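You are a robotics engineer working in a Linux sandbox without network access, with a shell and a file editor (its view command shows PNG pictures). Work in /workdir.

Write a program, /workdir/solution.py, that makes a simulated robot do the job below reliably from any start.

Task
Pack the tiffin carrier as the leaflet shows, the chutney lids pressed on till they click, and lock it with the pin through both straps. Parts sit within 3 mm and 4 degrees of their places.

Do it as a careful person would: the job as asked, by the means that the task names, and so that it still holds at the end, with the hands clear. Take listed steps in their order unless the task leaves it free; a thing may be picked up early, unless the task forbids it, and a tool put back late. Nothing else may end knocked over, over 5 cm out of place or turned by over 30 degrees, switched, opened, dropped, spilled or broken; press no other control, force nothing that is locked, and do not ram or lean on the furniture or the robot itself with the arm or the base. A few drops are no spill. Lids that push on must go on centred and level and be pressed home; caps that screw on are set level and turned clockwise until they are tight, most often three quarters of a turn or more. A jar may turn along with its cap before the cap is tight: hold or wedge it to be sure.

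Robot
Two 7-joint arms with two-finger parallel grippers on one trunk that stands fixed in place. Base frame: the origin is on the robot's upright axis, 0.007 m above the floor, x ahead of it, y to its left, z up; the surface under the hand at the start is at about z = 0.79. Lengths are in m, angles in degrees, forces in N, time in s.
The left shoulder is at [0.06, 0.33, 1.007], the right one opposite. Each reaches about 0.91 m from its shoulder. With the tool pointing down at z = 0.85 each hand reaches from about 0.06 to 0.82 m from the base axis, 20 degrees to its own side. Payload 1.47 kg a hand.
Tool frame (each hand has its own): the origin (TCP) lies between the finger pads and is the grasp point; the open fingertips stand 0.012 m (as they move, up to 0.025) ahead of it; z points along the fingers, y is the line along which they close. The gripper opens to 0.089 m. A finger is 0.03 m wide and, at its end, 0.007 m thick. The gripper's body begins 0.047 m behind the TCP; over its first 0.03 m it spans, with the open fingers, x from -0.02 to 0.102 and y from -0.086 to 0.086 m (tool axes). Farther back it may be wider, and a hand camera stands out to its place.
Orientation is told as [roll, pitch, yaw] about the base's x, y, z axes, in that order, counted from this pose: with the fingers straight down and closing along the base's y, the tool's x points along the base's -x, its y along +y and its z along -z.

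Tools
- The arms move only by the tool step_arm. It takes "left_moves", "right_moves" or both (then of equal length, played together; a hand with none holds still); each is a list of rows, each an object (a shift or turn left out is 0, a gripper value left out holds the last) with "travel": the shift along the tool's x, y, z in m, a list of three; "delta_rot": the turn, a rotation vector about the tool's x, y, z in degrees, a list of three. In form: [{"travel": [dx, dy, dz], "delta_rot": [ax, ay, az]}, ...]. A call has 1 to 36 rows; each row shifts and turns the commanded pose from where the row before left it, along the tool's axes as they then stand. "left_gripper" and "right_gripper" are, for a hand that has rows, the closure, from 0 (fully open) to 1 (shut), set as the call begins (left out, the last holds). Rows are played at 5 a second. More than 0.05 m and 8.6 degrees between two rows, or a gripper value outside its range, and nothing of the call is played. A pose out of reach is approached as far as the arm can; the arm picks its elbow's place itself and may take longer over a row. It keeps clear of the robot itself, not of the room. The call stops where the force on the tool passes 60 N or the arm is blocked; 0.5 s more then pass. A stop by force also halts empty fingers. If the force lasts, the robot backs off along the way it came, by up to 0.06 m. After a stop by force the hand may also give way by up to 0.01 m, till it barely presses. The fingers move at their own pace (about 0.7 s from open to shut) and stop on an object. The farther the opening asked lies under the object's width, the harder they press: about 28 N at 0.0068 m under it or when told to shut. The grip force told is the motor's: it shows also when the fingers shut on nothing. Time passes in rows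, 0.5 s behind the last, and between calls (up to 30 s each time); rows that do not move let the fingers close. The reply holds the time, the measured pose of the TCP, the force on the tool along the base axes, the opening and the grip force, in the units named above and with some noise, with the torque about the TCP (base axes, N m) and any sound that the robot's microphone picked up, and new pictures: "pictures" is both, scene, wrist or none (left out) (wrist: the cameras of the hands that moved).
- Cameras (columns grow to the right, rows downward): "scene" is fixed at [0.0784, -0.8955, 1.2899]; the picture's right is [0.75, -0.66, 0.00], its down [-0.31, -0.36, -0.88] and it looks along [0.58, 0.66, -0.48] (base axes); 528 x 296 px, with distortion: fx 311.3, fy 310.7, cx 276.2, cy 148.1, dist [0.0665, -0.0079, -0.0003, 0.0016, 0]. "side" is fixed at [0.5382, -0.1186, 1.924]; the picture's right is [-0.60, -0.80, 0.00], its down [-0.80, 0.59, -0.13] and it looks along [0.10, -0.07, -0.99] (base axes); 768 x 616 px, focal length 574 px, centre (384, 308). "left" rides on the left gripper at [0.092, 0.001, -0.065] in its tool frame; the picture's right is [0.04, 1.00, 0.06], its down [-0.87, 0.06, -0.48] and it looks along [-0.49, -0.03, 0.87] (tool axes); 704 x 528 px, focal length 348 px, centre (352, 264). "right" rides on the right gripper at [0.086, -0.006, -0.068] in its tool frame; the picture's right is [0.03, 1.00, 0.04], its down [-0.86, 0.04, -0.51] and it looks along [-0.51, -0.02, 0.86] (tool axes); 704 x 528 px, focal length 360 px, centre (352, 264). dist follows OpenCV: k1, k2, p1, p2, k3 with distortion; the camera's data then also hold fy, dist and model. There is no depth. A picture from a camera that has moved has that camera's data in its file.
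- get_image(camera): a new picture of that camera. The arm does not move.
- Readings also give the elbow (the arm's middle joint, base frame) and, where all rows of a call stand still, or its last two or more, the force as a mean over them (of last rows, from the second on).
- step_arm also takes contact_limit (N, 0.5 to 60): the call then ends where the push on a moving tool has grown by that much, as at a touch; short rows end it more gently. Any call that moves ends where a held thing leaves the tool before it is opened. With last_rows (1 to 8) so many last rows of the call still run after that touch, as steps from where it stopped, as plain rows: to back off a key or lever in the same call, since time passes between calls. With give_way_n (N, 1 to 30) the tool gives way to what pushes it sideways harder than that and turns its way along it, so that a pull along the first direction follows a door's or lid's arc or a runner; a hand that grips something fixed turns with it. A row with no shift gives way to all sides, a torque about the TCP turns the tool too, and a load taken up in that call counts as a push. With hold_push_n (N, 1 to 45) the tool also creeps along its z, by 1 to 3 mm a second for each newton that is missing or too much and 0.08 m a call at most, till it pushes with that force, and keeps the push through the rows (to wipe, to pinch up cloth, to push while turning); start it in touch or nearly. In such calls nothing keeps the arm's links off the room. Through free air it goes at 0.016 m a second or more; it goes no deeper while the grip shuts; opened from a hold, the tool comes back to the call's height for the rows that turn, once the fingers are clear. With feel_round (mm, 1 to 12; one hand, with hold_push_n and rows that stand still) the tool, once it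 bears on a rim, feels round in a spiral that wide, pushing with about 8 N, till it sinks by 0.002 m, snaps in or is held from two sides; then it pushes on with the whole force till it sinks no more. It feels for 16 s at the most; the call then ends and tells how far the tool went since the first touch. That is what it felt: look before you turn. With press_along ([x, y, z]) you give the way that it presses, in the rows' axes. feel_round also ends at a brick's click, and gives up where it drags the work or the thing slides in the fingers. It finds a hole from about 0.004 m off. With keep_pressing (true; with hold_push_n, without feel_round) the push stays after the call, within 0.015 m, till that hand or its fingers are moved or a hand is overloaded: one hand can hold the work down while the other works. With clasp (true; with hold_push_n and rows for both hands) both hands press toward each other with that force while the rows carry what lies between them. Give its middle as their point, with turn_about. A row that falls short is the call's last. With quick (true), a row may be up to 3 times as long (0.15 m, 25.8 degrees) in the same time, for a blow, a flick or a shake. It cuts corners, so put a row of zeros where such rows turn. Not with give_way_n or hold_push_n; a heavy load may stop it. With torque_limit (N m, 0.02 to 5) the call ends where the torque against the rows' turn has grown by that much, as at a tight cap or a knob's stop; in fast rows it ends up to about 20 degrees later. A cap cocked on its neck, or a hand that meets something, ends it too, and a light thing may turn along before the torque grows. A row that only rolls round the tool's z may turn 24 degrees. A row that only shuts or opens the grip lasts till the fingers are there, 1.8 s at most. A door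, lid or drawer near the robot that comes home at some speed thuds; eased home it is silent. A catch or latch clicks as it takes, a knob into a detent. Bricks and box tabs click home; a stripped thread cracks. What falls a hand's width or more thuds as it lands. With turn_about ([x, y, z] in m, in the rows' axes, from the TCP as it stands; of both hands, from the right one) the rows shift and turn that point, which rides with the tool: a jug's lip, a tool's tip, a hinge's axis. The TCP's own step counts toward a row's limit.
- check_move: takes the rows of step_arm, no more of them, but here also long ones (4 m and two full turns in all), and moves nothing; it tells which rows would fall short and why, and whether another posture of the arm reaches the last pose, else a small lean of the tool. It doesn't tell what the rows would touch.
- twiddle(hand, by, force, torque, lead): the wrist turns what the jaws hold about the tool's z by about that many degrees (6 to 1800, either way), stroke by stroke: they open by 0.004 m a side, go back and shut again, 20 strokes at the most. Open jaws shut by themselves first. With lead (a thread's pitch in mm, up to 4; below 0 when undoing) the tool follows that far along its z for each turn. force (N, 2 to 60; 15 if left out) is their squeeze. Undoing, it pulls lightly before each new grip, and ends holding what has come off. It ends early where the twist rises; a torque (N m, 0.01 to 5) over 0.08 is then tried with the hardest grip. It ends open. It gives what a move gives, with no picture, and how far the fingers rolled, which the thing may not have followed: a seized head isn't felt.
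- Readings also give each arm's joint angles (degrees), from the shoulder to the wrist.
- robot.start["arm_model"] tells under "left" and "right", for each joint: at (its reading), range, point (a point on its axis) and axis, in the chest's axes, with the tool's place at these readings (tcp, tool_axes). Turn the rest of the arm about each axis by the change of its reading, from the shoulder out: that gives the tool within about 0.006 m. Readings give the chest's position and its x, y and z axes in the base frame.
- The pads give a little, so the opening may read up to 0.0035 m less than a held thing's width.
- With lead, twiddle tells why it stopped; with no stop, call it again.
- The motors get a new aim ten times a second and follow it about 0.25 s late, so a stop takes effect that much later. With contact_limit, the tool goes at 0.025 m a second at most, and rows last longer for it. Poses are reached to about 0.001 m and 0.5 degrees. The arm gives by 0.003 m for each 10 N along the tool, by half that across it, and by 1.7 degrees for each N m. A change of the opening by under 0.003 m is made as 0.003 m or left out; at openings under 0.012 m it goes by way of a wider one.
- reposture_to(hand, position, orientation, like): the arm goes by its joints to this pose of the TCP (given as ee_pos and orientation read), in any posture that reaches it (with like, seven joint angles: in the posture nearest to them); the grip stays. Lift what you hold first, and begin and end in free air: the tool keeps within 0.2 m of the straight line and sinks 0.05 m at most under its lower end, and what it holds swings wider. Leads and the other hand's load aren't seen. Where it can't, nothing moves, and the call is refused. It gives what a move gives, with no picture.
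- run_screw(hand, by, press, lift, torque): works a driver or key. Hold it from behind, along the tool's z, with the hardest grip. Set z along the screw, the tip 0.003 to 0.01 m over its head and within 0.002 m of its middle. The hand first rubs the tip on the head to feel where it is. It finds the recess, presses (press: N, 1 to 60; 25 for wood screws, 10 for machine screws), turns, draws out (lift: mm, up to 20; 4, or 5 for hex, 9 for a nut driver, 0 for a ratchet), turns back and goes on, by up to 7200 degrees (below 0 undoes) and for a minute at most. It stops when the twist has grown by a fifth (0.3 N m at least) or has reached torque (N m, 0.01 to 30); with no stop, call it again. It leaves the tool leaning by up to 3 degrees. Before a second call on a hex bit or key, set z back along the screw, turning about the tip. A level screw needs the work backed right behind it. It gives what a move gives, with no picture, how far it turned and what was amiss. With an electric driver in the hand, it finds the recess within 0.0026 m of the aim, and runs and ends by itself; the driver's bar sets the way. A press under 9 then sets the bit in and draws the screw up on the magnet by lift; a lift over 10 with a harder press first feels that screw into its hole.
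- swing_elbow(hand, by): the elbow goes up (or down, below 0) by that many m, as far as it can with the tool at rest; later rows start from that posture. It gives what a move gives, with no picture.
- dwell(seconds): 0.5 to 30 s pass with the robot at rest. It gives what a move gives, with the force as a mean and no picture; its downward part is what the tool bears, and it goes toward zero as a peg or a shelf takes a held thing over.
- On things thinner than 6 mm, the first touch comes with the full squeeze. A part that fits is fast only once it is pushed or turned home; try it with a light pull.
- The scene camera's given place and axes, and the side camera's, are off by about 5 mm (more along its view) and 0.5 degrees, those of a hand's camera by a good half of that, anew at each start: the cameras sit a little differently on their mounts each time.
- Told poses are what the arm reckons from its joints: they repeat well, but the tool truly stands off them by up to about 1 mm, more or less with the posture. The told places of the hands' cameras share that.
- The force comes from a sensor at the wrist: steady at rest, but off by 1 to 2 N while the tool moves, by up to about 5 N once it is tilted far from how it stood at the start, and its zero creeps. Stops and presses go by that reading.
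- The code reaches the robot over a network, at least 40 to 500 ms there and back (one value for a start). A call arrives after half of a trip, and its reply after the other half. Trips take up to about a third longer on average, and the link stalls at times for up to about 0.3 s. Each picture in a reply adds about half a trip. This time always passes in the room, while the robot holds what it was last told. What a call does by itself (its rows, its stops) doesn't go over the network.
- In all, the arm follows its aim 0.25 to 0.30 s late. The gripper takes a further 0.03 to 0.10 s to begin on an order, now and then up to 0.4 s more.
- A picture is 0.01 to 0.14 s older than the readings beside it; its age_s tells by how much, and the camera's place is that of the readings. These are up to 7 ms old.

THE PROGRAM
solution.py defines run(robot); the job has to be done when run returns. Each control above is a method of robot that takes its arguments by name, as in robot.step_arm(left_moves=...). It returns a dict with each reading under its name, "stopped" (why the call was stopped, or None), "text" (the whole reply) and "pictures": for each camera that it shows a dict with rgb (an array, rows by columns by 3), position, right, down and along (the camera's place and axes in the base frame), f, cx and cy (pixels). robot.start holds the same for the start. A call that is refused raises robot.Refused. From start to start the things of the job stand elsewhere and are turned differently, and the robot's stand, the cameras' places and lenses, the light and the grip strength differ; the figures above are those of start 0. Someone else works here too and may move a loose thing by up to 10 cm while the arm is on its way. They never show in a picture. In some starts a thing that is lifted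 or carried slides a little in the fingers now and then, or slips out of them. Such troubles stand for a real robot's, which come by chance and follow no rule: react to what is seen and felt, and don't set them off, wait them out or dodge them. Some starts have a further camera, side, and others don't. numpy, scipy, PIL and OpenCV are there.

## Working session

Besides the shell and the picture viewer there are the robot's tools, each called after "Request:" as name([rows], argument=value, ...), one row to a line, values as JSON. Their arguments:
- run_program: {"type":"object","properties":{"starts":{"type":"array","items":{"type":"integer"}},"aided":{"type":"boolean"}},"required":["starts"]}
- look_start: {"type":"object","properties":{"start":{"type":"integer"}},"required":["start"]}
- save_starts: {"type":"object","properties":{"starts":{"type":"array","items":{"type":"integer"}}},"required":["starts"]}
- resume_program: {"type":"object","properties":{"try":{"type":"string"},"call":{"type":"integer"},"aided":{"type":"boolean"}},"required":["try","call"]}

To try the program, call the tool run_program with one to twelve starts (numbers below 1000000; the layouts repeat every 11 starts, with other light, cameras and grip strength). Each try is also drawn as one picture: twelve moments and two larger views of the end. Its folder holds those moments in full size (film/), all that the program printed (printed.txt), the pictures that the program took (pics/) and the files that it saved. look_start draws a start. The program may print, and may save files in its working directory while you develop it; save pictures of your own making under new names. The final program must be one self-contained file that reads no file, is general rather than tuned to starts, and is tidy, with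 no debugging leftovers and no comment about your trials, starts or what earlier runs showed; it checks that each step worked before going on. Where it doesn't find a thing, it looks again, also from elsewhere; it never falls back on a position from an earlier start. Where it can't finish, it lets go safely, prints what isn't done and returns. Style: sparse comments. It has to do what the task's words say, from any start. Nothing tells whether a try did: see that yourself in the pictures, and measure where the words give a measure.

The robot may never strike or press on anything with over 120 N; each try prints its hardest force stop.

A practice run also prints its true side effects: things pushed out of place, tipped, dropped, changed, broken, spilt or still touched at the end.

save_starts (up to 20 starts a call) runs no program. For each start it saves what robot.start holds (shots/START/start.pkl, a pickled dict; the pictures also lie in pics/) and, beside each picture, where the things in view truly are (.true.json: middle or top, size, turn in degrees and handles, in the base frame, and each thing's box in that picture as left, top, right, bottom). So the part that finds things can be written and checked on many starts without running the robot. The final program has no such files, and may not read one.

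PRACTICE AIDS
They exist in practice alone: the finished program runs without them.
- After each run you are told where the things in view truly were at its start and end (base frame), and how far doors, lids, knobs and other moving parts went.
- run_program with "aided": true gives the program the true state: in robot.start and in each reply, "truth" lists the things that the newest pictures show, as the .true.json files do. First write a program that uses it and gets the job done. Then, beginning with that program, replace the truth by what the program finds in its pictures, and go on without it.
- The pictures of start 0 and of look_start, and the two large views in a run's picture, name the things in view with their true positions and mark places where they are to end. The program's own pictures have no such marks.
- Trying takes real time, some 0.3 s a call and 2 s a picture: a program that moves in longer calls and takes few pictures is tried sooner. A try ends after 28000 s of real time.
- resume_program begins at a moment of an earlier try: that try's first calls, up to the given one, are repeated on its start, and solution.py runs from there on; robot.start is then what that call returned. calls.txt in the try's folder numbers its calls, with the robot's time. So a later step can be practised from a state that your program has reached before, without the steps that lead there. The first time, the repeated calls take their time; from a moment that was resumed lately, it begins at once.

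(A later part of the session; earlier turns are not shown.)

```bash
cd /workdir && md5sum solution.py dev/final_041.py && wc -l src/*.py && cat src/h_job.py
```

```text
6c13e08ff0feef3d9e20e5f65e9731c5  solution.py
6c13e08ff0feef3d9e20e5f65e9731c5  dev/final_041.py
   96 src/a_geom.py
  187 src/b_view.py
  274 src/c_things.py
  173 src/d_arm.py
  157 src/e_scene.py
  245 src/f_plan.py
  340 src/g_hands.py
  452 src/h_job.py
 1924 total


class Packer(Hands):
    """The leaflet's steps. Each may be begun again after a snag and goes on from what is packed."""

    def __init__(self, robot):
        super().__init__(robot)
        self.frame, self.slots, self.closed = None, {}, set()

    def packed(self, *kinds):
        return sorted((t for t in self.scene.things if t.packed and (t.kind in kinds or not kinds)), key=lambda t: t.p[2])

    def unpack(self, thing):
        thing.packed = False
        self.slots = {place: other for place, other in self.slots.items() if other is not thing}
        self.note_level()

    def note_level(self):
        top = self.top()
        self.frame.filled = 0.0 if top is self.frame else self.frame.local(top.p)[2] + PROFILE[top.kind][0][1]

    def spare(self, name):
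        """The parts of this name that have no place yet; first any that fell into the carrier."""
        found = [t for t in self.scene.things if t.name == name and t not in self.slots.values()]
        if not found:
            raise Snag('no %s is to be seen' % name)
        return [t for t in found if t.packed] or found

    def missing(self, things):
        return PARTS - collections.Counter(t.name for t in {*things, *self.slots.values()})

    def look_round(self, attempt):
        """Finds the carrier and all the loose parts, from other places at each attempt."""
        views = self.sweep(0.04 * (attempt % 3))
        if not self.calibrated:
            self.learn_cameras(views)
        if self.frame and len(self.packed()) == 1:
            self.frame.packed, self.frame = False, None
        if self.frame:
            self.find_carrier(views)
        known = [t for t in self.packed() if t is self.frame or t in self.slots.values()]
        self.scene.take_stock(views, self.missing(known), known)
        if self.frame:
            self.look_into()
            for name in self.missing(self.scene.things).elements():
                self.scene.things += self.search(name, views)
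                self.scene.map_obstacles(views)

    def search(self, name, views):
        """Looks closely for a small thing that is not on the bare table: in the carrier, and on the other things."""
        top, size = self.top(), self.scene.scale
        if name == 'pin' and top.kind == 'lid':
            pin = Thing('pin', top.p, size)
            return [pin] * self.sight_pin(pin, 40)
        if not name.endswith(SMALL):
            return []
        glimpsed = self.scene.spot_askew(views, name, self.scene.z, Grid(2 * MM, high=(0.92, 0.95)))[:3]
        for spot in [top] * (top.kind == 'tin') + glimpsed + [t for t in self.scene.all('tin') if not t.packed]:
            arm = min(self.arms, key=lambda a: norm(a.shoulder - spot.p))
            self.withdraw(self.other(arm))
            closer = [self.view_of(arm, spot.outline_points(), unit(0.3 * heading(a) - UP), 0.19 * size) for a in (0, 120, 240)]
            floor = top.p[2] if spot is top else self.scene.z
            for thing in self.scene.spot_askew(closer, name, floor, Grid(1.5 * MM, spot.p[:2] - 0.11, spot.p[:2] + 0.11)):
                thing.packed = bool(top.footprint_distance(thing.p) < 0)
                return [thing]
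        return []

    def top(self):
        return self.packed('frame', 'tin', 'lid')[-1]

    def carrier_points(self):
        top = self.top()
        radius, height = PROFILE[top.kind][0]
        straps = [[x * STRAP_OUT, y * STRAP_HALF, z] for x in (-1, 1) for y in (-1, 1) for z in (HOLE_HEIGHT, STRAP_TOP)]
        return np.r_[top.world(heading(np.arange(0, 360, 20)) * radius + UP * height), self.frame.world(straps)]

    def shift_carrier(self, shift, yaw=0.0):
        centre, spin = self.frame.p, turn(UP * yaw)
        for thing in self.packed():
            thing.p, thing.R = centre + shift + spin @ (thing.p - centre), spin @ thing.R

    def resight(self, thing, view):
        """A packed part seen from a new posture shows how the whole carrier lies for that posture."""
        before = thing.p
        super().resight(thing, view)
        if thing.packed and norm(thing.p - before) < 3 * MM:
            shift, thing.p = thing.p - before, before
            self.shift_carrier(shift)

    def find_carrier(self, views):
        top, frame = self.top(), copy.copy(self.frame)
        # Near the table's edge, much of its outline lies against the floor.
        found = self.scene.spot(views, top.kind, height=frame.local(top.p)[2], least=0.3)
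        found = [t for t in found if norm(t.p - top.p) < 0.15]
        if not found:
            raise Snag('the carrier is not to be seen')
        self.shift_carrier(found[0].p - top.p)
        frame.p = self.frame.p
        frame.spin(views, frame.yaw + np.arange(-60, 61, 2.0))
        self.shift_carrier(0, wrap(frame.yaw - self.frame.yaw))

    def locate_carrier(self, view, most=0.015):
        top = copy.copy(self.top())
        if not self.refit(top, view) or norm(top.p - self.top().p) > most:
            raise Snag('the carrier is not where it was')
        self.shift_carrier(top.p - self.top().p)
        self.top().R = top.R

    def look_down(self, arm, also=np.zeros((0, 3)), beside=None):
        """Measures the carrier from straight above, where its straps stand out against the table."""
        if not beside:
            self.withdraw(self.other(arm))
        view = self.view_of(arm, np.r_[self.carrier_points(), also], -UP, 0.19 * self.scene.scale, beside)
        self.locate_carrier(view)
        twins = [copy.copy(self.frame) for _ in range(13)]
        for twin, yaw in zip(twins, np.linspace(-9, 9, 13)):
            twin.p, twin.R = self.top().p * FLAT + UP * twin.p[2], turn(UP * yaw) @ twin.R
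            twin.seek([view], 3)
            twin.fit([view], 2, (4, 4, 0), (0, 0, 4))
        twin = max(twins, key=lambda t: t.contrast([view])[0] - (norm((t.p - self.top().p) * FLAT) / (7 * MM)) ** 2)
        if twin.contrast([view])[0] < 0.3:
            raise Snag('the carrier has turned')
        self.frame.p, self.frame.R = twin.p, twin.R
        return view

    def look_into(self):
        """Takes note of where the things in the open tin lie now."""
        view = self.look_down(self.nearest_arm())
        for thing in self.packed(*SMALL):
            if thing.p[2] > self.top().p[2]:
                thing.sight(view)

    def place_at(self, point, yaw=0):
        """Tells a place in the carrier as that was last seen; places in a tin share its play in the frame."""
        def place():
            tins = [t for t in self.packed('tin') if 2 < point[2] - self.frame.local(t.p)[2] < 30]
            play = sum((t.p - self.frame.p) * FLAT for t in tins)
            return self.frame.world(point) + play / 2, self.frame.R @ turn(UP * yaw)
        return place

    def take_for(self, things, place, rise, lift=0.012):
        """Picks one of the things up so that it can go to the place; returns the arm and the load's goal."""
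        arms = self.arms[1:] if things[0].kind == 'pin' else self.arms
        for relay in (not things[0].packed, False):
            for thing in sorted(things, key=lambda t: norm(t.p - self.frame.p)):
                goals = alike(thing.kind, *place())
                plan = self.planner.choose(arms, thing, goals, rise)
                if plan:
                    # Between the straps, a tin or the lid cannot be swung round.
                    nearest = max(goals, key=lambda pose: np.trace(pose[1].T @ plan[2][1]))
                    axes = place()[1].T @ (nearest if thing.packed and thing.kind in ('tin', 'lid') else plan[3])[1]
                    return self.pick(thing, plan, lift), lambda: (place()[0], place()[1] @ axes)
            if not relay:
                self.ease_out(things[0], place()[:1] if things[0] in self.slots.values() else ())
                raise Snag('the %s was hemmed in' % things[0].kind)
            self.set_aside(things[0], self.frame.p)

    def fetch(self, things, place, rise):
        """Brings one of the things to hover `rise` above its place."""
        arm, goal = self.take_for(things, place, rise)
        self.unpack(arm.load)
        axes = [arm.putting(*goal())[1]]
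        self.travel(arm, *self.planner.viewpoint(arm, self.carrier_points(), axes, -UP, 0.14 * self.scene.scale))
        self.locate_carrier(self.check_load(arm), 0.006 if self.frame.filled else 0.015)
        self.travel(arm, *arm.putting(*goal(), rise))
        self.check_load(arm)
        arm.go(*arm.putting(*goal(), rise))
        return arm, goal

    def seat(self, arm, goal):
        """Lowers a tin or the lid into its seat, edging away from whatever holds it up, and centres it."""
        p, R = goal()
        aside = play = ([t for t in self.packed('frame', 'tin') if t is not arm.load][-1].p - p) * FLAT / 2
        for _ in range(7):
            arm.play([], rest=2)
            force, moment = arm.force, arm.moment
            if self.lower(arm, p + aside, R) > 2 * MM:
                arm.shift(-UP * 5 * MM, rest=2, pressing=True)
                contact = arm.p + np.cross(UP, arm.moment - moment) / max((arm.force - force)[2], 1)
                aside = aside + unit((arm.load.p - contact) * FLAT) * 1.1 * MM
                arm.shift(UP * 5 * MM)
            if arm.p[2] - arm.putting(p, R)[0][2] <= 2 * MM:
                arm.shift(-play)
                return
            arm.shift(UP * 4 * MM)
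            self.check_load(arm)
            arm.go(*arm.putting(p + aside, R, arm.load.p[2] - p[2]))
        raise Snag('the %s does not go home' % arm.load.kind)

    def leave(self, arm, goal):
        """Lets go of a part that is now packed."""
        thing, pose = arm.load, goal()
        self.let_go(arm)
        (thing.p, thing.R), thing.packed = pose, True
        self.note_level()
        if thing.kind in ('cap', 'idli'):
            thing.cue = 'any'
        return thing

    def nearest_arm(self):
        return min(self.arms, key=lambda a: norm(a.p - self.frame.p))

    def in_place(self, thing, place, within):
        """Looks whether a packed part sits level and within so many mm of its place."""
        arm = self.nearest_arm()
        view = self.look_down(arm)
        if thing.kind in ('tin', 'lid'):
            twin = copy.copy(thing)
            slant = self.view_of(arm, self.carrier_points(), unit(-UP - unit(arm.R[:, 0] * FLAT)), 0.19 * self.scene.scale)
            twin.fit([view, slant], 3, (6, 6, 6), (8, 8, 0))
            if norm(swing(UP, twin.R[:, 2])) > {'tin': 1.7, 'lid': 2.5}[thing.kind]:
                if twin.p[2] < thing.p[2] + 1.5 * MM:
                    return False
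                # It rides on the rim and may have jolted what lies under it, so it comes off again.
                thing.p, thing.R = twin.p, twin.R
                self.set_aside(thing, self.frame.p)
                self.unpack(thing)
                raise Snag('the %s did not sit level' % thing.kind)
        elif not thing.sight(view):
            self.unpack(thing)
            raise Snag('the %s is not in the carrier' % thing.name)
        askew = thing.kind == 'lid' and abs(wrap(thing.yaw - self.frame.yaw - 90, 180)) > within
        return not askew and norm((thing.p - place()[0]) * FLAT) < within * MM

    def pack(self, name, point, rise=55, within=1.4):
        """Puts a part in its place and corrects it till it is seen to sit there."""
        place = self.place_at(point, 90 * (name == 'lid'))
        for attempt in range(5):
            thing = self.slots.get(tuple(point))
            if not thing:
                arm, goal = self.fetch(self.spare(name), place, rise * self.scene.scale * MM)
            elif self.in_place(thing, place, min(within + 0.25 * attempt, 2.6)):
                return
            else:
                arm, goal = self.take_for([thing], place, 0.008, 0.006)
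                if name != 'lid' and norm(turn_of(goal()[1] @ thing.R.T)) > 16:
                    self.travel(arm, *arm.putting(*goal(), 0.008))
            if name in ('tin', 'lid'):
                self.seat(arm, goal)
            else:
                self.set_down(arm, *goal())
            self.slots[tuple(point)] = self.leave(arm, goal)
        raise Snag('the %s does not stay in its place' % name)

    def pack_idlis(self):
        # Tall straps leave the hand little room at the two front places, so there these are filled first.
        order = -1 if STRAP_TOP * self.scene.scale > 128 else 1
        for point in IDLI_PLACES[::order] + UP * (TIN_FEET[0] + TIN_FLOOR):
            self.pack('idli', point, within=1.9 if tuple(point) in self.slots else 1.4)

    def cover(self, check, name, height, rise):
        """Puts a tin or the lid on, once all that it covers is seen to be in place."""
        if tuple(UP * height) not in self.slots:
            check()
        self.pack(name, UP * height, rise, 1.6)

    def bring_frame(self):
        """Stands the frame where both hands reach it, its straps left and right."""
        if self.frame:
            return
        frame = self.spare('frame')[0]
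        site, yaw, in_the_way = self.planner.work_site(self.arms, frame)
        if norm(site - frame.p) > 0.03 or abs(wrap(yaw - frame.yaw)) > 10:
            for thing in in_the_way:
                self.set_aside(thing, site)
            if not self.move(frame, [(site, turn(UP * yaw))]):
                raise Snag('the frame cannot be got at')
        self.frame, frame.packed = frame, True

    @staticmethod
    def press(arm):
        """Presses straight down till something clicks in, making up for how the arm gives, and eases off the same way."""
        p, R, way, arm.heard = arm.p, arm.R, [arm.aim], ''
        step = -(UP + 0.2 * heading(arm.azimuth(p, R))) * 3 * MM
        while not (arm.clicked and arm.p[2] < p[2] - 0.9 * MM) and arm.force[2] < HARDEST_PRESS and norm(arm.p - p) < 6 * MM:
            drift = (p - arm.p + 0.15 * MM * arm.force) * FLAT
            way.append((arm.aim[0] + step + drift, R @ arm.R.T @ arm.aim[1]))
            if arm.play(way[-1:], pressing=True):
                return
        arm.play(way[::-1], pressing=True)

    def set_cap(self, pot):
        """Lays a cap on a pot so that its skirt goes over the rim; one that nowhere sinks on is upside down."""
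        mm = self.scene.scale * MM
        arm, goal = self.fetch(self.spare('cap'), lambda: (pot.p + UP * CAP_FOOT * mm, self.frame.R), 0.075)
        pot.fit([arm.view], 3, (8, 8, 0))
        for aside in (0 * X, X, -X, Y, -Y, 2 * X, -2 * X):
            p, R = goal()
            if self.lower(arm, p + arm.R @ aside * FLAT * 1.1 * MM, R) < 4.3 * mm:
                return self.leave(arm, goal)
            arm.shift(UP * 4 * MM)
            self.check_load(arm)
        self.turn_over(arm, self.frame.p)
        raise Snag('the cap did not go on the %s' % pot.name)

    def press_cap(self, cap, pot):
        """Presses the middle of a cap, if it is seen to sit centred, with the shut fingertips; tells whether it is home."""
        arm = self.nearest_arm()
        if not cap.sight(self.look_down(arm)) or norm((cap.p - pot.p) * FLAT) > 5 * MM:
            return False
        p = cap.world(UP * CAP_TOP) + UP * tip_length(0)
        axes = [hand_axes(bearing(p - arm.shoulder) + side) for side in (-90, 90)]
        self.travel(arm, p + UP * 0.015, max(axes, key=lambda R: self.planner.gap(p, R, 0, [cap])), 0)
        arm.go(p - UP * 6 * MM, step=2 * MM, contact_limit=2.5)
        self.press(arm)
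        home = arm.clicked or abs(arm.p[2] - p[2]) < 1.3 * MM
        arm.shift(UP * 0.04)
        return home

    def cap_pot(self, name):
        foot = POT_PLACES[name] + UP * (TIN_FEET[1] + TIN_FLOOR)
        point = foot + UP * CAP_FOOT
        if name not in self.closed:
            if tuple(point) not in self.slots:
                for cap in [t for t in self.spare('cap') if t.cue == 'any']:
                    self.set_aside(cap, self.frame.p)
                    cap.packed, cap.cue = False, 'solid'
                self.pack(name, foot, within=1.9)
                self.slots[tuple(point)] = self.set_cap(self.slots[tuple(foot)])
            cap, pot = self.slots[tuple(point)], self.slots[tuple(foot)]
            if not self.press_cap(cap, pot) and not self.press_cap(cap, pot):
                self.unpack(cap)
                raise Snag('the cap of the %s does not click' % name)
            # From here on the cap stands for the closed pot.
            self.scene.things.remove(pot)
            self.closed.add(name)
        self.pack('cap', point, within=1.5)

    def check_upper_tin(self):
        self.pack('tin', UP * TIN_FEET[1], within=1.9)
        for name in POT_PLACES:
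            self.cap_pot(name)

    def pin_place(self, out=0.0, sag=HOLE_PLAY):
        return self.frame.world([STRAP_OUT + PIN_GAP + PIN_HEAD + out, 0, HOLE_HEIGHT - sag]), self.frame.R

    def pin_out(self, pin):
        return self.frame.local(pin.p)[0] - (STRAP_OUT + PIN_GAP + PIN_HEAD)

    def watch_pin(self, arm):
        """Measures how the pin stands to the straps, with the free hand's camera till the other is over the carrier."""
        pin, watcher = arm.load, self.other(arm)
        if self.pin_out(pin) < 40:
            self.locate_carrier(self.check_load(arm))
            return
        shaft = pin.world([X * x for x in np.linspace(-PIN_TIP, -90, 8)])
        above = self.look_down(watcher, shaft, arm)
        if self.pin_out(pin) > 125:
            aslant = self.view_of(watcher, shaft, self.frame.R @ unit(np.array([0.6, 1, -0.9])), 0.2 * self.scene.scale, arm)
            if pin.fit([above, aslant], 8, (3, 2, 2), (0, 6, 1), (pin.p, pin.R)) < 0.3:
                raise Snag('the pin is not to be seen in the hand')
            arm.take(pin)
        self.withdraw(watcher)

    def slide(self, arm, out, aside=0 * X, slant=0 * X):
        """Moves the pin along the line of the holes, in short stretches, till it is `out` mm from home or meets something."""
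        start = self.pin_out(arm.load)
        for k, stop in enumerate(np.linspace(start, out, 2 + int(abs(out - start) / 23))):
            p, R = self.pin_place(stop, 0)
            if arm.go(*arm.putting(p + R @ aside, R @ turn(slant)), step=4 * MM, contact_limit=2 if k and out < start else 8):
                return

    def thread(self, arm):
        """Slides the pin through the straps by stages, giving way where it rubs and feeling round where its tip meets one."""
        slants, goal = collections.deque([0 * Y, 0 * Y, Y, -Y, UP, -UP]), math.inf
        free, aside = arm.force, np.zeros(3)
        for _ in range(16):
            rub = (arm.force - free) @ self.frame.R * [0, 1, 1]
            self.watch_pin(arm)
            out = self.pin_out(arm.load)
            if abs(out) < 1.2:
                return
            if norm(rub) > 1:
                aside = np.clip(aside + unit(rub) * 0.8 * MM, -2.5 * MM, 2.5 * MM)
            elif out > goal + 3:
                self.slide(arm, out + 9, aside, slants[0])
                slants.rotate(-1)
            goal = next((stage for stage in PIN_STAGES if stage < out - 3), 0)
            self.slide(arm, goal, aside, slants[0])
        raise Snag('the pin does not go through')

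    def sight_pin(self, pin, farthest):
        """Looks for the pin in the straps, up to so many mm from home; tells whether it is there."""
        ends = [self.pin_place(out)[0] for out in (-PIN_TIP - 6, farthest + PIN_HEAD)]
        view, found = self.look_down(self.nearest_arm(), np.array(ends * 6)), []
        for out, yaw in itertools.product(np.arange(-4, farthest + 12, 4), (0, -1.2, 1.2)):
            twin = copy.copy(pin)
            twin.p, twin.R, twin.packed = self.pin_place(out)[0], turn(UP * yaw) @ self.frame.R, True
            found.append((twin.fit([view], 3, (8, 8, 0), (0, 0, 4)), twin))
        share, twin = max(found, key=lambda f: f[0])
        pin.p, pin.R, pin.packed = twin.p, twin.R, share > 0.45
        return pin.packed

    def lock(self):
        pin = self.spare('pin')[0]
        if not pin.packed:
            arm, _ = self.take_for([pin], self.pin_place, 0)
            self.travel(arm, *arm.putting(*self.pin_place(PIN_CLEAR, 0)))
            try:
                self.thread(arm)
            except Snag:
                self.slide(arm, PIN_CLEAR + 10)
                raise
            self.leave(arm, self.pin_place)
        for attempt in range(4):
            if not self.sight_pin(pin, self.pin_out(pin)):
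                raise Snag('the pin is not in the carrier')
            miss = self.pin_out(pin) * pin.scale * MM
            if abs(miss) < (1.4 + 0.3 * attempt) * MM:
                return
            arm, _ = self.take_for([pin], self.pin_place, 0, 0)
            if miss > 6 * MM:
                self.thread(arm)
            else:
                arm.shift(-miss * self.frame.R[:, 0], step=2 * MM, contact_limit=4)
            self.leave(arm, self.pin_place)
        raise Snag('the pin does not stay in its place')

    def steps(self):
        yield 'the frame', self.bring_frame
        yield 'the lower tin', functools.partial(self.pack, 'tin', UP * TIN_FEET[0], 118, 1.6)
        yield 'the idlis', self.pack_idlis
        yield 'the upper tin', functools.partial(self.cover, self.pack_idlis, 'tin', TIN_FEET[1], 79)
        for name, point in POT_PLACES.items():
            yield 'the ' + name, functools.partial(self.pack, name, point + UP * (TIN_FEET[1] + TIN_FLOOR))
        for name in POT_PLACES:
            yield 'the lid of the ' + name, functools.partial(self.cap_pot, name)
        yield 'the lid', functools.partial(self.cover, self.check_upper_tin, 'lid', LID_FOOT, 38)
        yield 'the pin', self.lock


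def run(robot):
    job = Packer(robot)
    to_do = collections.deque(job.steps())
    # A fit that has nothing to go on raises ValueError.
    trouble = Snag, robot.Refused, ValueError
    for attempt in range(MOST_SNAGS):
        try:
            job.free_hands()
            job.look_round(attempt)
            job.bring_frame()
            while to_do:
                to_do[0][1]()
                to_do.popleft()
            break
        except trouble as snag:
            print('Snag:', snag)
    try:
        job.free_hands()
    except trouble as snag:
        print('The hands could not be taken clear:', snag)
    print('Not done: ' + ', '.join(name for name, _ in to_do) if to_do else 'The carrier is packed and locked.')
```

```bash
cd /workdir && cat src/f_plan.py
```

```text
Grasp = collections.namedtuple('Grasp', 'p R width cost')
# Per kind, in mm: how much wider than the thing the fingers stand when they come, and when they leave.
SPARE = {'tin': (18, 12), 'frame': (20, 14), 'lid': (24, 16), 'pin': (13, 13), 'pot': (12, 5), 'cap': (12, 5), 'idli': (7, 4)}
BERTH, ASTRIDE = 0.022, 0.034


def grasps_of(thing):
    """Ways to hold a thing, as tool poses in its axes."""
    mm, kind = thing.scale * MM, thing.kind
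    width = {'tin': 3 * mm + 2 * MM, 'frame': 3 * mm, 'lid': 13 * mm, 'pin': 12.5 * mm,
             'pot': 43 * mm, 'cap': 49.5 * mm, 'idli': 43.7 * mm}[kind]
    if kind == 'tin':
        ways = [(0, 0, 0, Y * k * (57.5 * mm - 0.8 * MM) + UP * (44.5 * mm - 11 * MM), 11) for k in (-1, 1)]
    elif kind == 'frame':
        ways = [(facing, 0, 0, X * k * 62.5 * mm + UP * (STRAP_TOP * mm - 16 * MM), 16) for k in (-1, 1) for facing in (-90, 90)]
    elif kind == 'lid':
        ways = [(0, side, 0, UP * HANDLE_HEIGHT * mm, 12) for side in (0, -12, 12, -24, 24, -36, 36)]
    elif kind == 'pin':
        ways = [(facing, side, 0, X * max(2 * MM, 17 * MM - PIN_HEAD * mm), None)
                for facing in (180, 0) for side in range(-15, 16, 3)]
    else:
        shifts = (0, -3, 3, -6, 6, -9, 9) if kind == 'idli' else (0, -6, 6)
        ways = [(0, 0, shift, UP * {'pot': 20, 'cap': 7, 'idli': 10.5}[kind] * mm, None) for shift in shifts]
    grasps, leans = [], (0, 7, 14, 21, 29, 37, 45, -7, -14, -21, -29, -37) + (3.5, 10.5, 17.5) * (kind == 'idli')
    for (facing, side, shift, centre, depth), lean in itertools.product(ways, leans):
        R = hand_axes(facing, lean, side)
        centre = centre + R[:, 0] * shift * MM
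        if depth is None:
            lowest = {'pot': 8 * MM, 'cap': 2 * MM, 'idli': 2.5 * MM, 'pin': 0.8 * MM - 6 * mm}[kind]
            corner = 15 * MM * abs(R[2, 0]) + (width / 2 + 7 * MM) * abs(R[2, 1])
            depth = (centre[2] - corner - lowest) / -R[2, 2] / MM
        if depth > (2.4 if kind == 'pin' else 1):
            cost = (abs(lean) + 1.5 * abs(side)) / 45 + abs(shift) / 25 + (max(0, 5 - depth) / 4 + (facing == 0)) * (kind == 'pin')
            grasps.append(Grasp(centre + R[:, 2] * (depth * MM - tip_length(width)), R, width, cost))
    return sorted(grasps, key=lambda g: g.cost)


def alike(kind, p, R):
    """The poses that are as good as this one, the part being symmetric."""
    step = {'lid': 180, 'frame': 360, 'pin': 360, 'idli': 5}.get(kind, 10)
    return [(p, R @ turn(UP * yaw)) for yaw in range(0, 360, step)]


class Planner:
    def __init__(self, scene):
        self.scene = scene

    @property
    def above_parts(self):
        return self.scene.z + 0.06 * self.scene.scale

    def gap(self, p, R, width, ignore=(), spacing=7 * MM):
        points, least = hand_points(round(width / MM), spacing)
        points = points @ R.T + p
        above = points[least > MM, 2].min() - self.scene.z - 5 * MM
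        return min(above, np.min(self.scene.clearance(points, ignore) - least))

    def best_pose(self, arm, thing, grasp, poses, spare, rise, floor=-math.inf):
        """Of these poses of the thing, the one that suits the arm and the grasp best, and its merit up to 2."""
        options = []
        for pose in poses:
            p, R = pose[0] + pose[1] @ grasp.p, pose[1] @ grasp.R
            slack = min(arm.slack(p, R), arm.slack(p + UP * rise, R))
            if slack > 8 * MM and abs(arm.twist(p, R)) < 158:
                options.append((min(slack / 0.05, 1) - max(0, abs(arm.twist(p, R)) - 60) / 400, p, R, pose))
        best = floor, None
        for ease, p, R, pose in sorted(options, key=lambda o: -o[0]):
            if ease + 1 <= best[0]:
                break
            gap = self.gap(p, R, grasp.width + spare * MM, [thing])
            merit = ease + 1 - 3 * math.exp(-gap / (3 * MM))
            if gap > -1.5 * MM and merit > best[0]:
                best = merit, pose
        return best

    def choose(self, arms, thing, goals, rise):
        """The arm, grasp and the thing's poses for taking it to one of the goals, or None."""
        best, plan = -math.inf, None
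        come, leave = SPARE[thing.kind]
        starts, tall = alike(thing.kind, thing.p, thing.R), min(thing.hull[:, 2].max(), 0.035) + 0.01
        for grasp, arm in itertools.product(grasps_of(thing), arms):
            need = best + grasp.cost + 0.02
            there, start = self.best_pose(arm, thing, grasp, starts, leave if thing.packed else come, tall, need - 2)
            if start:
                here, goal = self.best_pose(arm, thing, grasp, goals, leave, rise, need - there)
                if goal:
                    best, plan = there + here - grasp.cost, (arm, grasp, start, goal)
        return plan

    def room_for(self, thing, points):
        """How far these points of a thing keep from the other things and from the table's edge."""
        return min(self.scene.clearance(points, [thing]).min(), self.scene.grid.read(self.scene.inland, points).min())

    def ways_out(self, arm, pin):
        """Shifts along the table that bring a pin into the open and its head near the arm, best first."""
        def merit(way):
            return min(self.room_for(pin, pin.outline_points() + way), 0.06) - max(norm((pin.p + way - arm.shoulder) * FLAT), 0.62)

        return sorted((heading(a) * length for a in range(0, 360, 15) for length in (0.06, 0.12)), key=merit, reverse=True)[:20]

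    def pinch(self, arms, pin, ways):
        """An arm, a tool pose with the corners of the pads astride a pin's shaft, and the first way that it can go, or None."""
        points, poses = pin.outline_points(), []
        for x, facing, skew, lean in itertools.product(range(-40, -141, -25), (180, 0), range(-45, 46, 15), (20, 32, 45, -20, -32)):
            spot, R = pin.world(X * x), hand_axes(pin.yaw + facing + skew, lean)
            p = spot * FLAT + UP * (self.scene.z + 0.7 * MM) - R @ [math.copysign(15 * MM, -R[2, 0]), 0, tip_length(ASTRIDE)]
            # Pads that stand askew to the pin swing it round as they close.
            swung = np.array([spot + (points - spot) @ turn(UP * a).T for a in np.linspace(0, skew, 6)])
            poses.append((abs(lean) + 2 * abs(skew) + abs(x + 65) / 2, p, R, swung))
        least = min(self.room_for(pin, points) - MM, 0.012)
        for way, (_, p, R, swung), arm in itertools.product(ways, sorted(poses, key=lambda pose: pose[0]), arms):
            path = [p + UP * 0.03, p, p + way / 2, p + way]
            if (all(arm.slack(q, R) > 8 * MM and abs(arm.twist(q, R)) < 158 for q in path)
                    and self.room_for(pin, np.r_[swung, np.linspace(swung[-1], swung[-1] + way, 9)]) > least
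                    and all(self.gap(q, R, ASTRIDE, [pin]) > 0 for q in path)):
                return arm, p, R, way

    def route(self, arm, p, R, width):
        """Poses from where the arm is to a goal, as low as keeps the hand and its load clear."""
        body = hand_points(round(max(width, arm.width) / MM), 14 * MM)[0]
        if arm.load:
            body = np.r_[body, (arm.load.outline_points() - arm.p) @ arm.R]
        start, goal = (arm.p, arm.R), (p, R)

        def margin(stops):
            poses = [start] + [q for a, b in zip(stops, stops[1:]) for q in arm.line(a, b, 0.015, 6)]
            clouds = np.array([body @ R1.T + arm.within_reach(p1, R1) for p1, R1 in poses])
            gaps = self.scene.clearance(clouds, [arm.load]).min(1)
            way = np.r_[0, np.cumsum(norm(np.diff(clouds, axis=0) * FLAT).mean(1))]
            return np.min(gaps - np.minimum(BERTH, np.minimum(gaps[0] + way / 2, gaps[-1] + (way[-1] - way) / 2)))

        best = -math.inf, None
        low = max(arm.p[2], p[2])
        if norm((p - arm.p) * FLAT) > 0.05:
            low = max(low, self.above_parts - min((body @ Q[2]).min() for Q in (arm.R, R)))
        for back, z in itertools.product((0, 0.1, 0.2), np.arange(low, max(low, self.scene.z + 0.42) + 0.01, 0.025)):
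            over = [(arm.within_reach(q * FLAT + UP * z, Q), Q) for q, Q in (start, goal)]
            aside = [(q - heading(arm.azimuth(q, Q)) * min(back, norm((q - arm.shoulder) * FLAT) - 0.36), Q) for q, Q in over]
            stops = [start, over[0]] + aside * (back > 0) + [over[1], goal]
            found = margin(stops)
            if found > best[0] + MM:
                best = found, stops
            if best[0] > -2 * MM:
                break
        if best[0] < -0.024:
            raise Snag('the way is not clear')
        stops, pace = best[1], (0.03, 7) if arm.load else (0.045, 8.3)
        if arm.load and norm((p - arm.p) * FLAT) > 0.15:
            lower = self.drape(arm, body, stops)
            stops = lower if margin(lower) > min(best[0], 0) - 3 * MM else stops
        poses = [start]
        for a, b in zip(stops, stops[1:]):
            if norm(a[0] - b[0]) > 0.1 * MM or not np.allclose(a[1], b[1]):
                corner = len(poses) > 1 and unit(poses[-1][0] - poses[-2][0]) @ unit(b[0] - a[0]) < 0.7
                poses += poses[-1:] * int(corner) + [(arm.within_reach(*q), q[1]) for q in arm.line(a, b, *pace)]
        return poses[1:] + [goal] * 2

    def drape(self, arm, body, stops):
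        """Lets the level part of a route down to just above what lies under it."""
        height = stops[1][0][2]
        level = [(p * FLAT + UP * height, R) for p, R in stops[:1] + stops[2:-2] + stops[-1:]]
        poses = level[:1] + [q for a, b in zip(level, level[1:]) for q in arm.line(a, b, 0.025, 6)]
        clouds = np.array([body @ R.T + p for p, R in poses])
        drops = clouds[..., 2].min(1) - self.above_parts
        tight = drops > 0
        while tight.any():
            tight[tight] = self.scene.clearance((clouds - UP * drops[:, None, None])[tight], [arm.load]).min(1) < BERTH
            drops[tight] -= 0.012
            tight &= drops > 0
        drops = ndimage.minimum_filter1d(np.maximum(drops, 0), 3)
        for end in (0, -1):
            drops[end] = min(drops[end], height - stops[end][0][2])
        index = np.arange(len(drops))
        drops = np.min(drops + 0.05 * abs(index - index[:, None]), 1)
        return stops[:1] + [(p - UP * drop, R) for (p, R), drop in zip(poses, drops)] + stops[-1:]

    def viewpoint(self, arm, points, axes, direction, distance, beside=None):
        """A tool pose, with one of these axes, from which the camera sees the points along about that direction."""
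        last = copy.copy(arm.view)
        last.width = arm.width
        last.refresh()
        carried = (arm.load.outline_points() - arm.p) @ arm.R if arm.load else np.zeros((1, 3))
        last.paint(last.clear, carried @ last.R.T + last.p, 0, 5)
        clear = cv2.blur(last.clear, (41, 41), borderType=cv2.BORDER_CONSTANT) ** 2
        pixels = np.array(list(itertools.product(np.linspace(0.18, 0.82, 7), np.linspace(0.15, 0.75, 6)))) * clear.shape[::-1]
        rays = np.tile(unit(last.ray(pixels)) @ last.R, (3, 1))
        far = np.repeat([1, 1.25, 1.6], len(pixels))
        options = []
        for R in axes:
            ps = points.mean(0) - ((last.eye - last.p) @ last.R + rays * far[:, None] * distance) @ R.T
            seen = sample(clear, last.project((points - ps[:, None]) @ R @ last.R.T + last.p)).mean(1)
            merit = (5 * seen - 1.5 * norm(rays @ R.T - direction) - 0.8 * far - 1.5 * norm(ps - arm.p)
                     - norm(turn_of(R @ arm.R.T)) / 200)
            if arm.load:
                merit -= 12 * np.maximum(0.09 - self.scene.grid.read(self.scene.inland, ps + R @ carried.mean(0)), 0)
            options += [(m, p, R) for m, p, slack in zip(merit, ps, arm.slack(ps, R)) if slack > 0.012]
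        border = np.max((hand_points(30, 14 * MM)[0] @ beside.R[1] + beside.p[1]) * arm.side) + 0.04 if beside else -math.inf
        for _, p, R in sorted(options, key=lambda o: -o[0]):
            cloud = np.r_[hand_points(round(arm.width / MM), 14 * MM)[0], carried] @ R.T + p
            if (abs(arm.twist(p, R)) < 162 and cloud[:, 2].min() > self.scene.z + 0.02
                    and np.min(cloud[:, 1] * arm.side) > border and self.scene.clearance(cloud, [arm.load]).min() > 0.018):
                return p, R
        raise Snag('there is no place to look from')

    def free_poses(self, arms, thing, avoid):
        """Handy poses in which to put a thing down on the table, away from the point `avoid`."""
        scene = self.scene
        cells = scene.grid.points(scene.z + 2 * MM)
        room = np.min([scene.inland, scene.room[0], norm((cells - avoid) * FLAT) - STRAP_OUT * scene.scale * MM - 0.01]
                      + [other.footprint_distance(cells) for other in scene.things if other is not thing], 0)
        reaches = [np.maximum(norm((cells - a.shoulder) * FLAT), 0.6) for a in arms]
        far = np.min([r + max(0, norm((thing.p - a.shoulder) * FLAT) - 0.74) for r, a in zip(reaches, arms)], 0)
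        far += 0.15 * norm(cells - thing.p) + (reaches[-1] if thing.kind == 'pin' else 0)
        poses = []
        for yaw in range(0, 360, 30):
            R = turn(UP * (yaw + thing.yaw))
            spare = np.min([scene.grid.read(room, cells + point) for point in np.unique(thing.hull * FLAT, axis=0) @ R.T], 0)
            cost = np.where(spare > 0.014, far - np.minimum(spare, 0.035), np.inf)
            for _ in range(3):
                if np.isfinite(cost.min()):
                    spot = cells[np.unravel_index(cost.argmin(), cost.shape)]
                    poses.append((spot * FLAT + UP * (thing.p[2] if thing.kind == 'pin' else scene.z), R))
                    cost[norm(cells - spot) < 0.1] = np.inf
        return poses

    def work_site(self, arms, frame):
        """Where the frame should stand for both hands to reach it, its turn there, and what is in the way."""
        scene, radius = self.scene, STRAP_OUT * self.scene.scale * MM
        cells = scene.grid.points(scene.z)
        fixed = np.min([scene.room[0]] + [dish.footprint_distance(cells) for dish in scene.all('dish')], 0)
        loose = [t for t in scene.things if t.kind not in ('frame', 'dish') and not t.packed]
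        blocks = np.array([t.footprint_distance(cells) < radius + 0.016 for t in loose])
        far = np.max([norm((cells - a.shoulder) * FLAT) for a in arms], 0)
        cost = (np.maximum(far - 0.57, 0) / 0.07) ** 2 + blocks.sum(0) + np.maximum(0.16 - scene.room[9], 0) / 0.04
        cost += np.maximum(radius + 0.035 - scene.inland, 0) / 0.03
        cost[(scene.inland < radius + 0.012) | (fixed < radius + 0.015)] = np.inf
        at = np.unravel_index(cost.argmin(), cost.shape)

        def pin_room(yaw):
            lane = cells[at] + (np.linspace(0, 240, 20)[:, None] * heading(yaw) + UP * HOLE_HEIGHT) * scene.scale * MM
            return min(scene.clearance(lane, scene.things).min(), 0.08) - abs(yaw + 90) / 3000

        return cells[at], max(range(-130, -49, 10), key=pin_room), [t for t, b in zip(loose, blocks) if b[at]]
```

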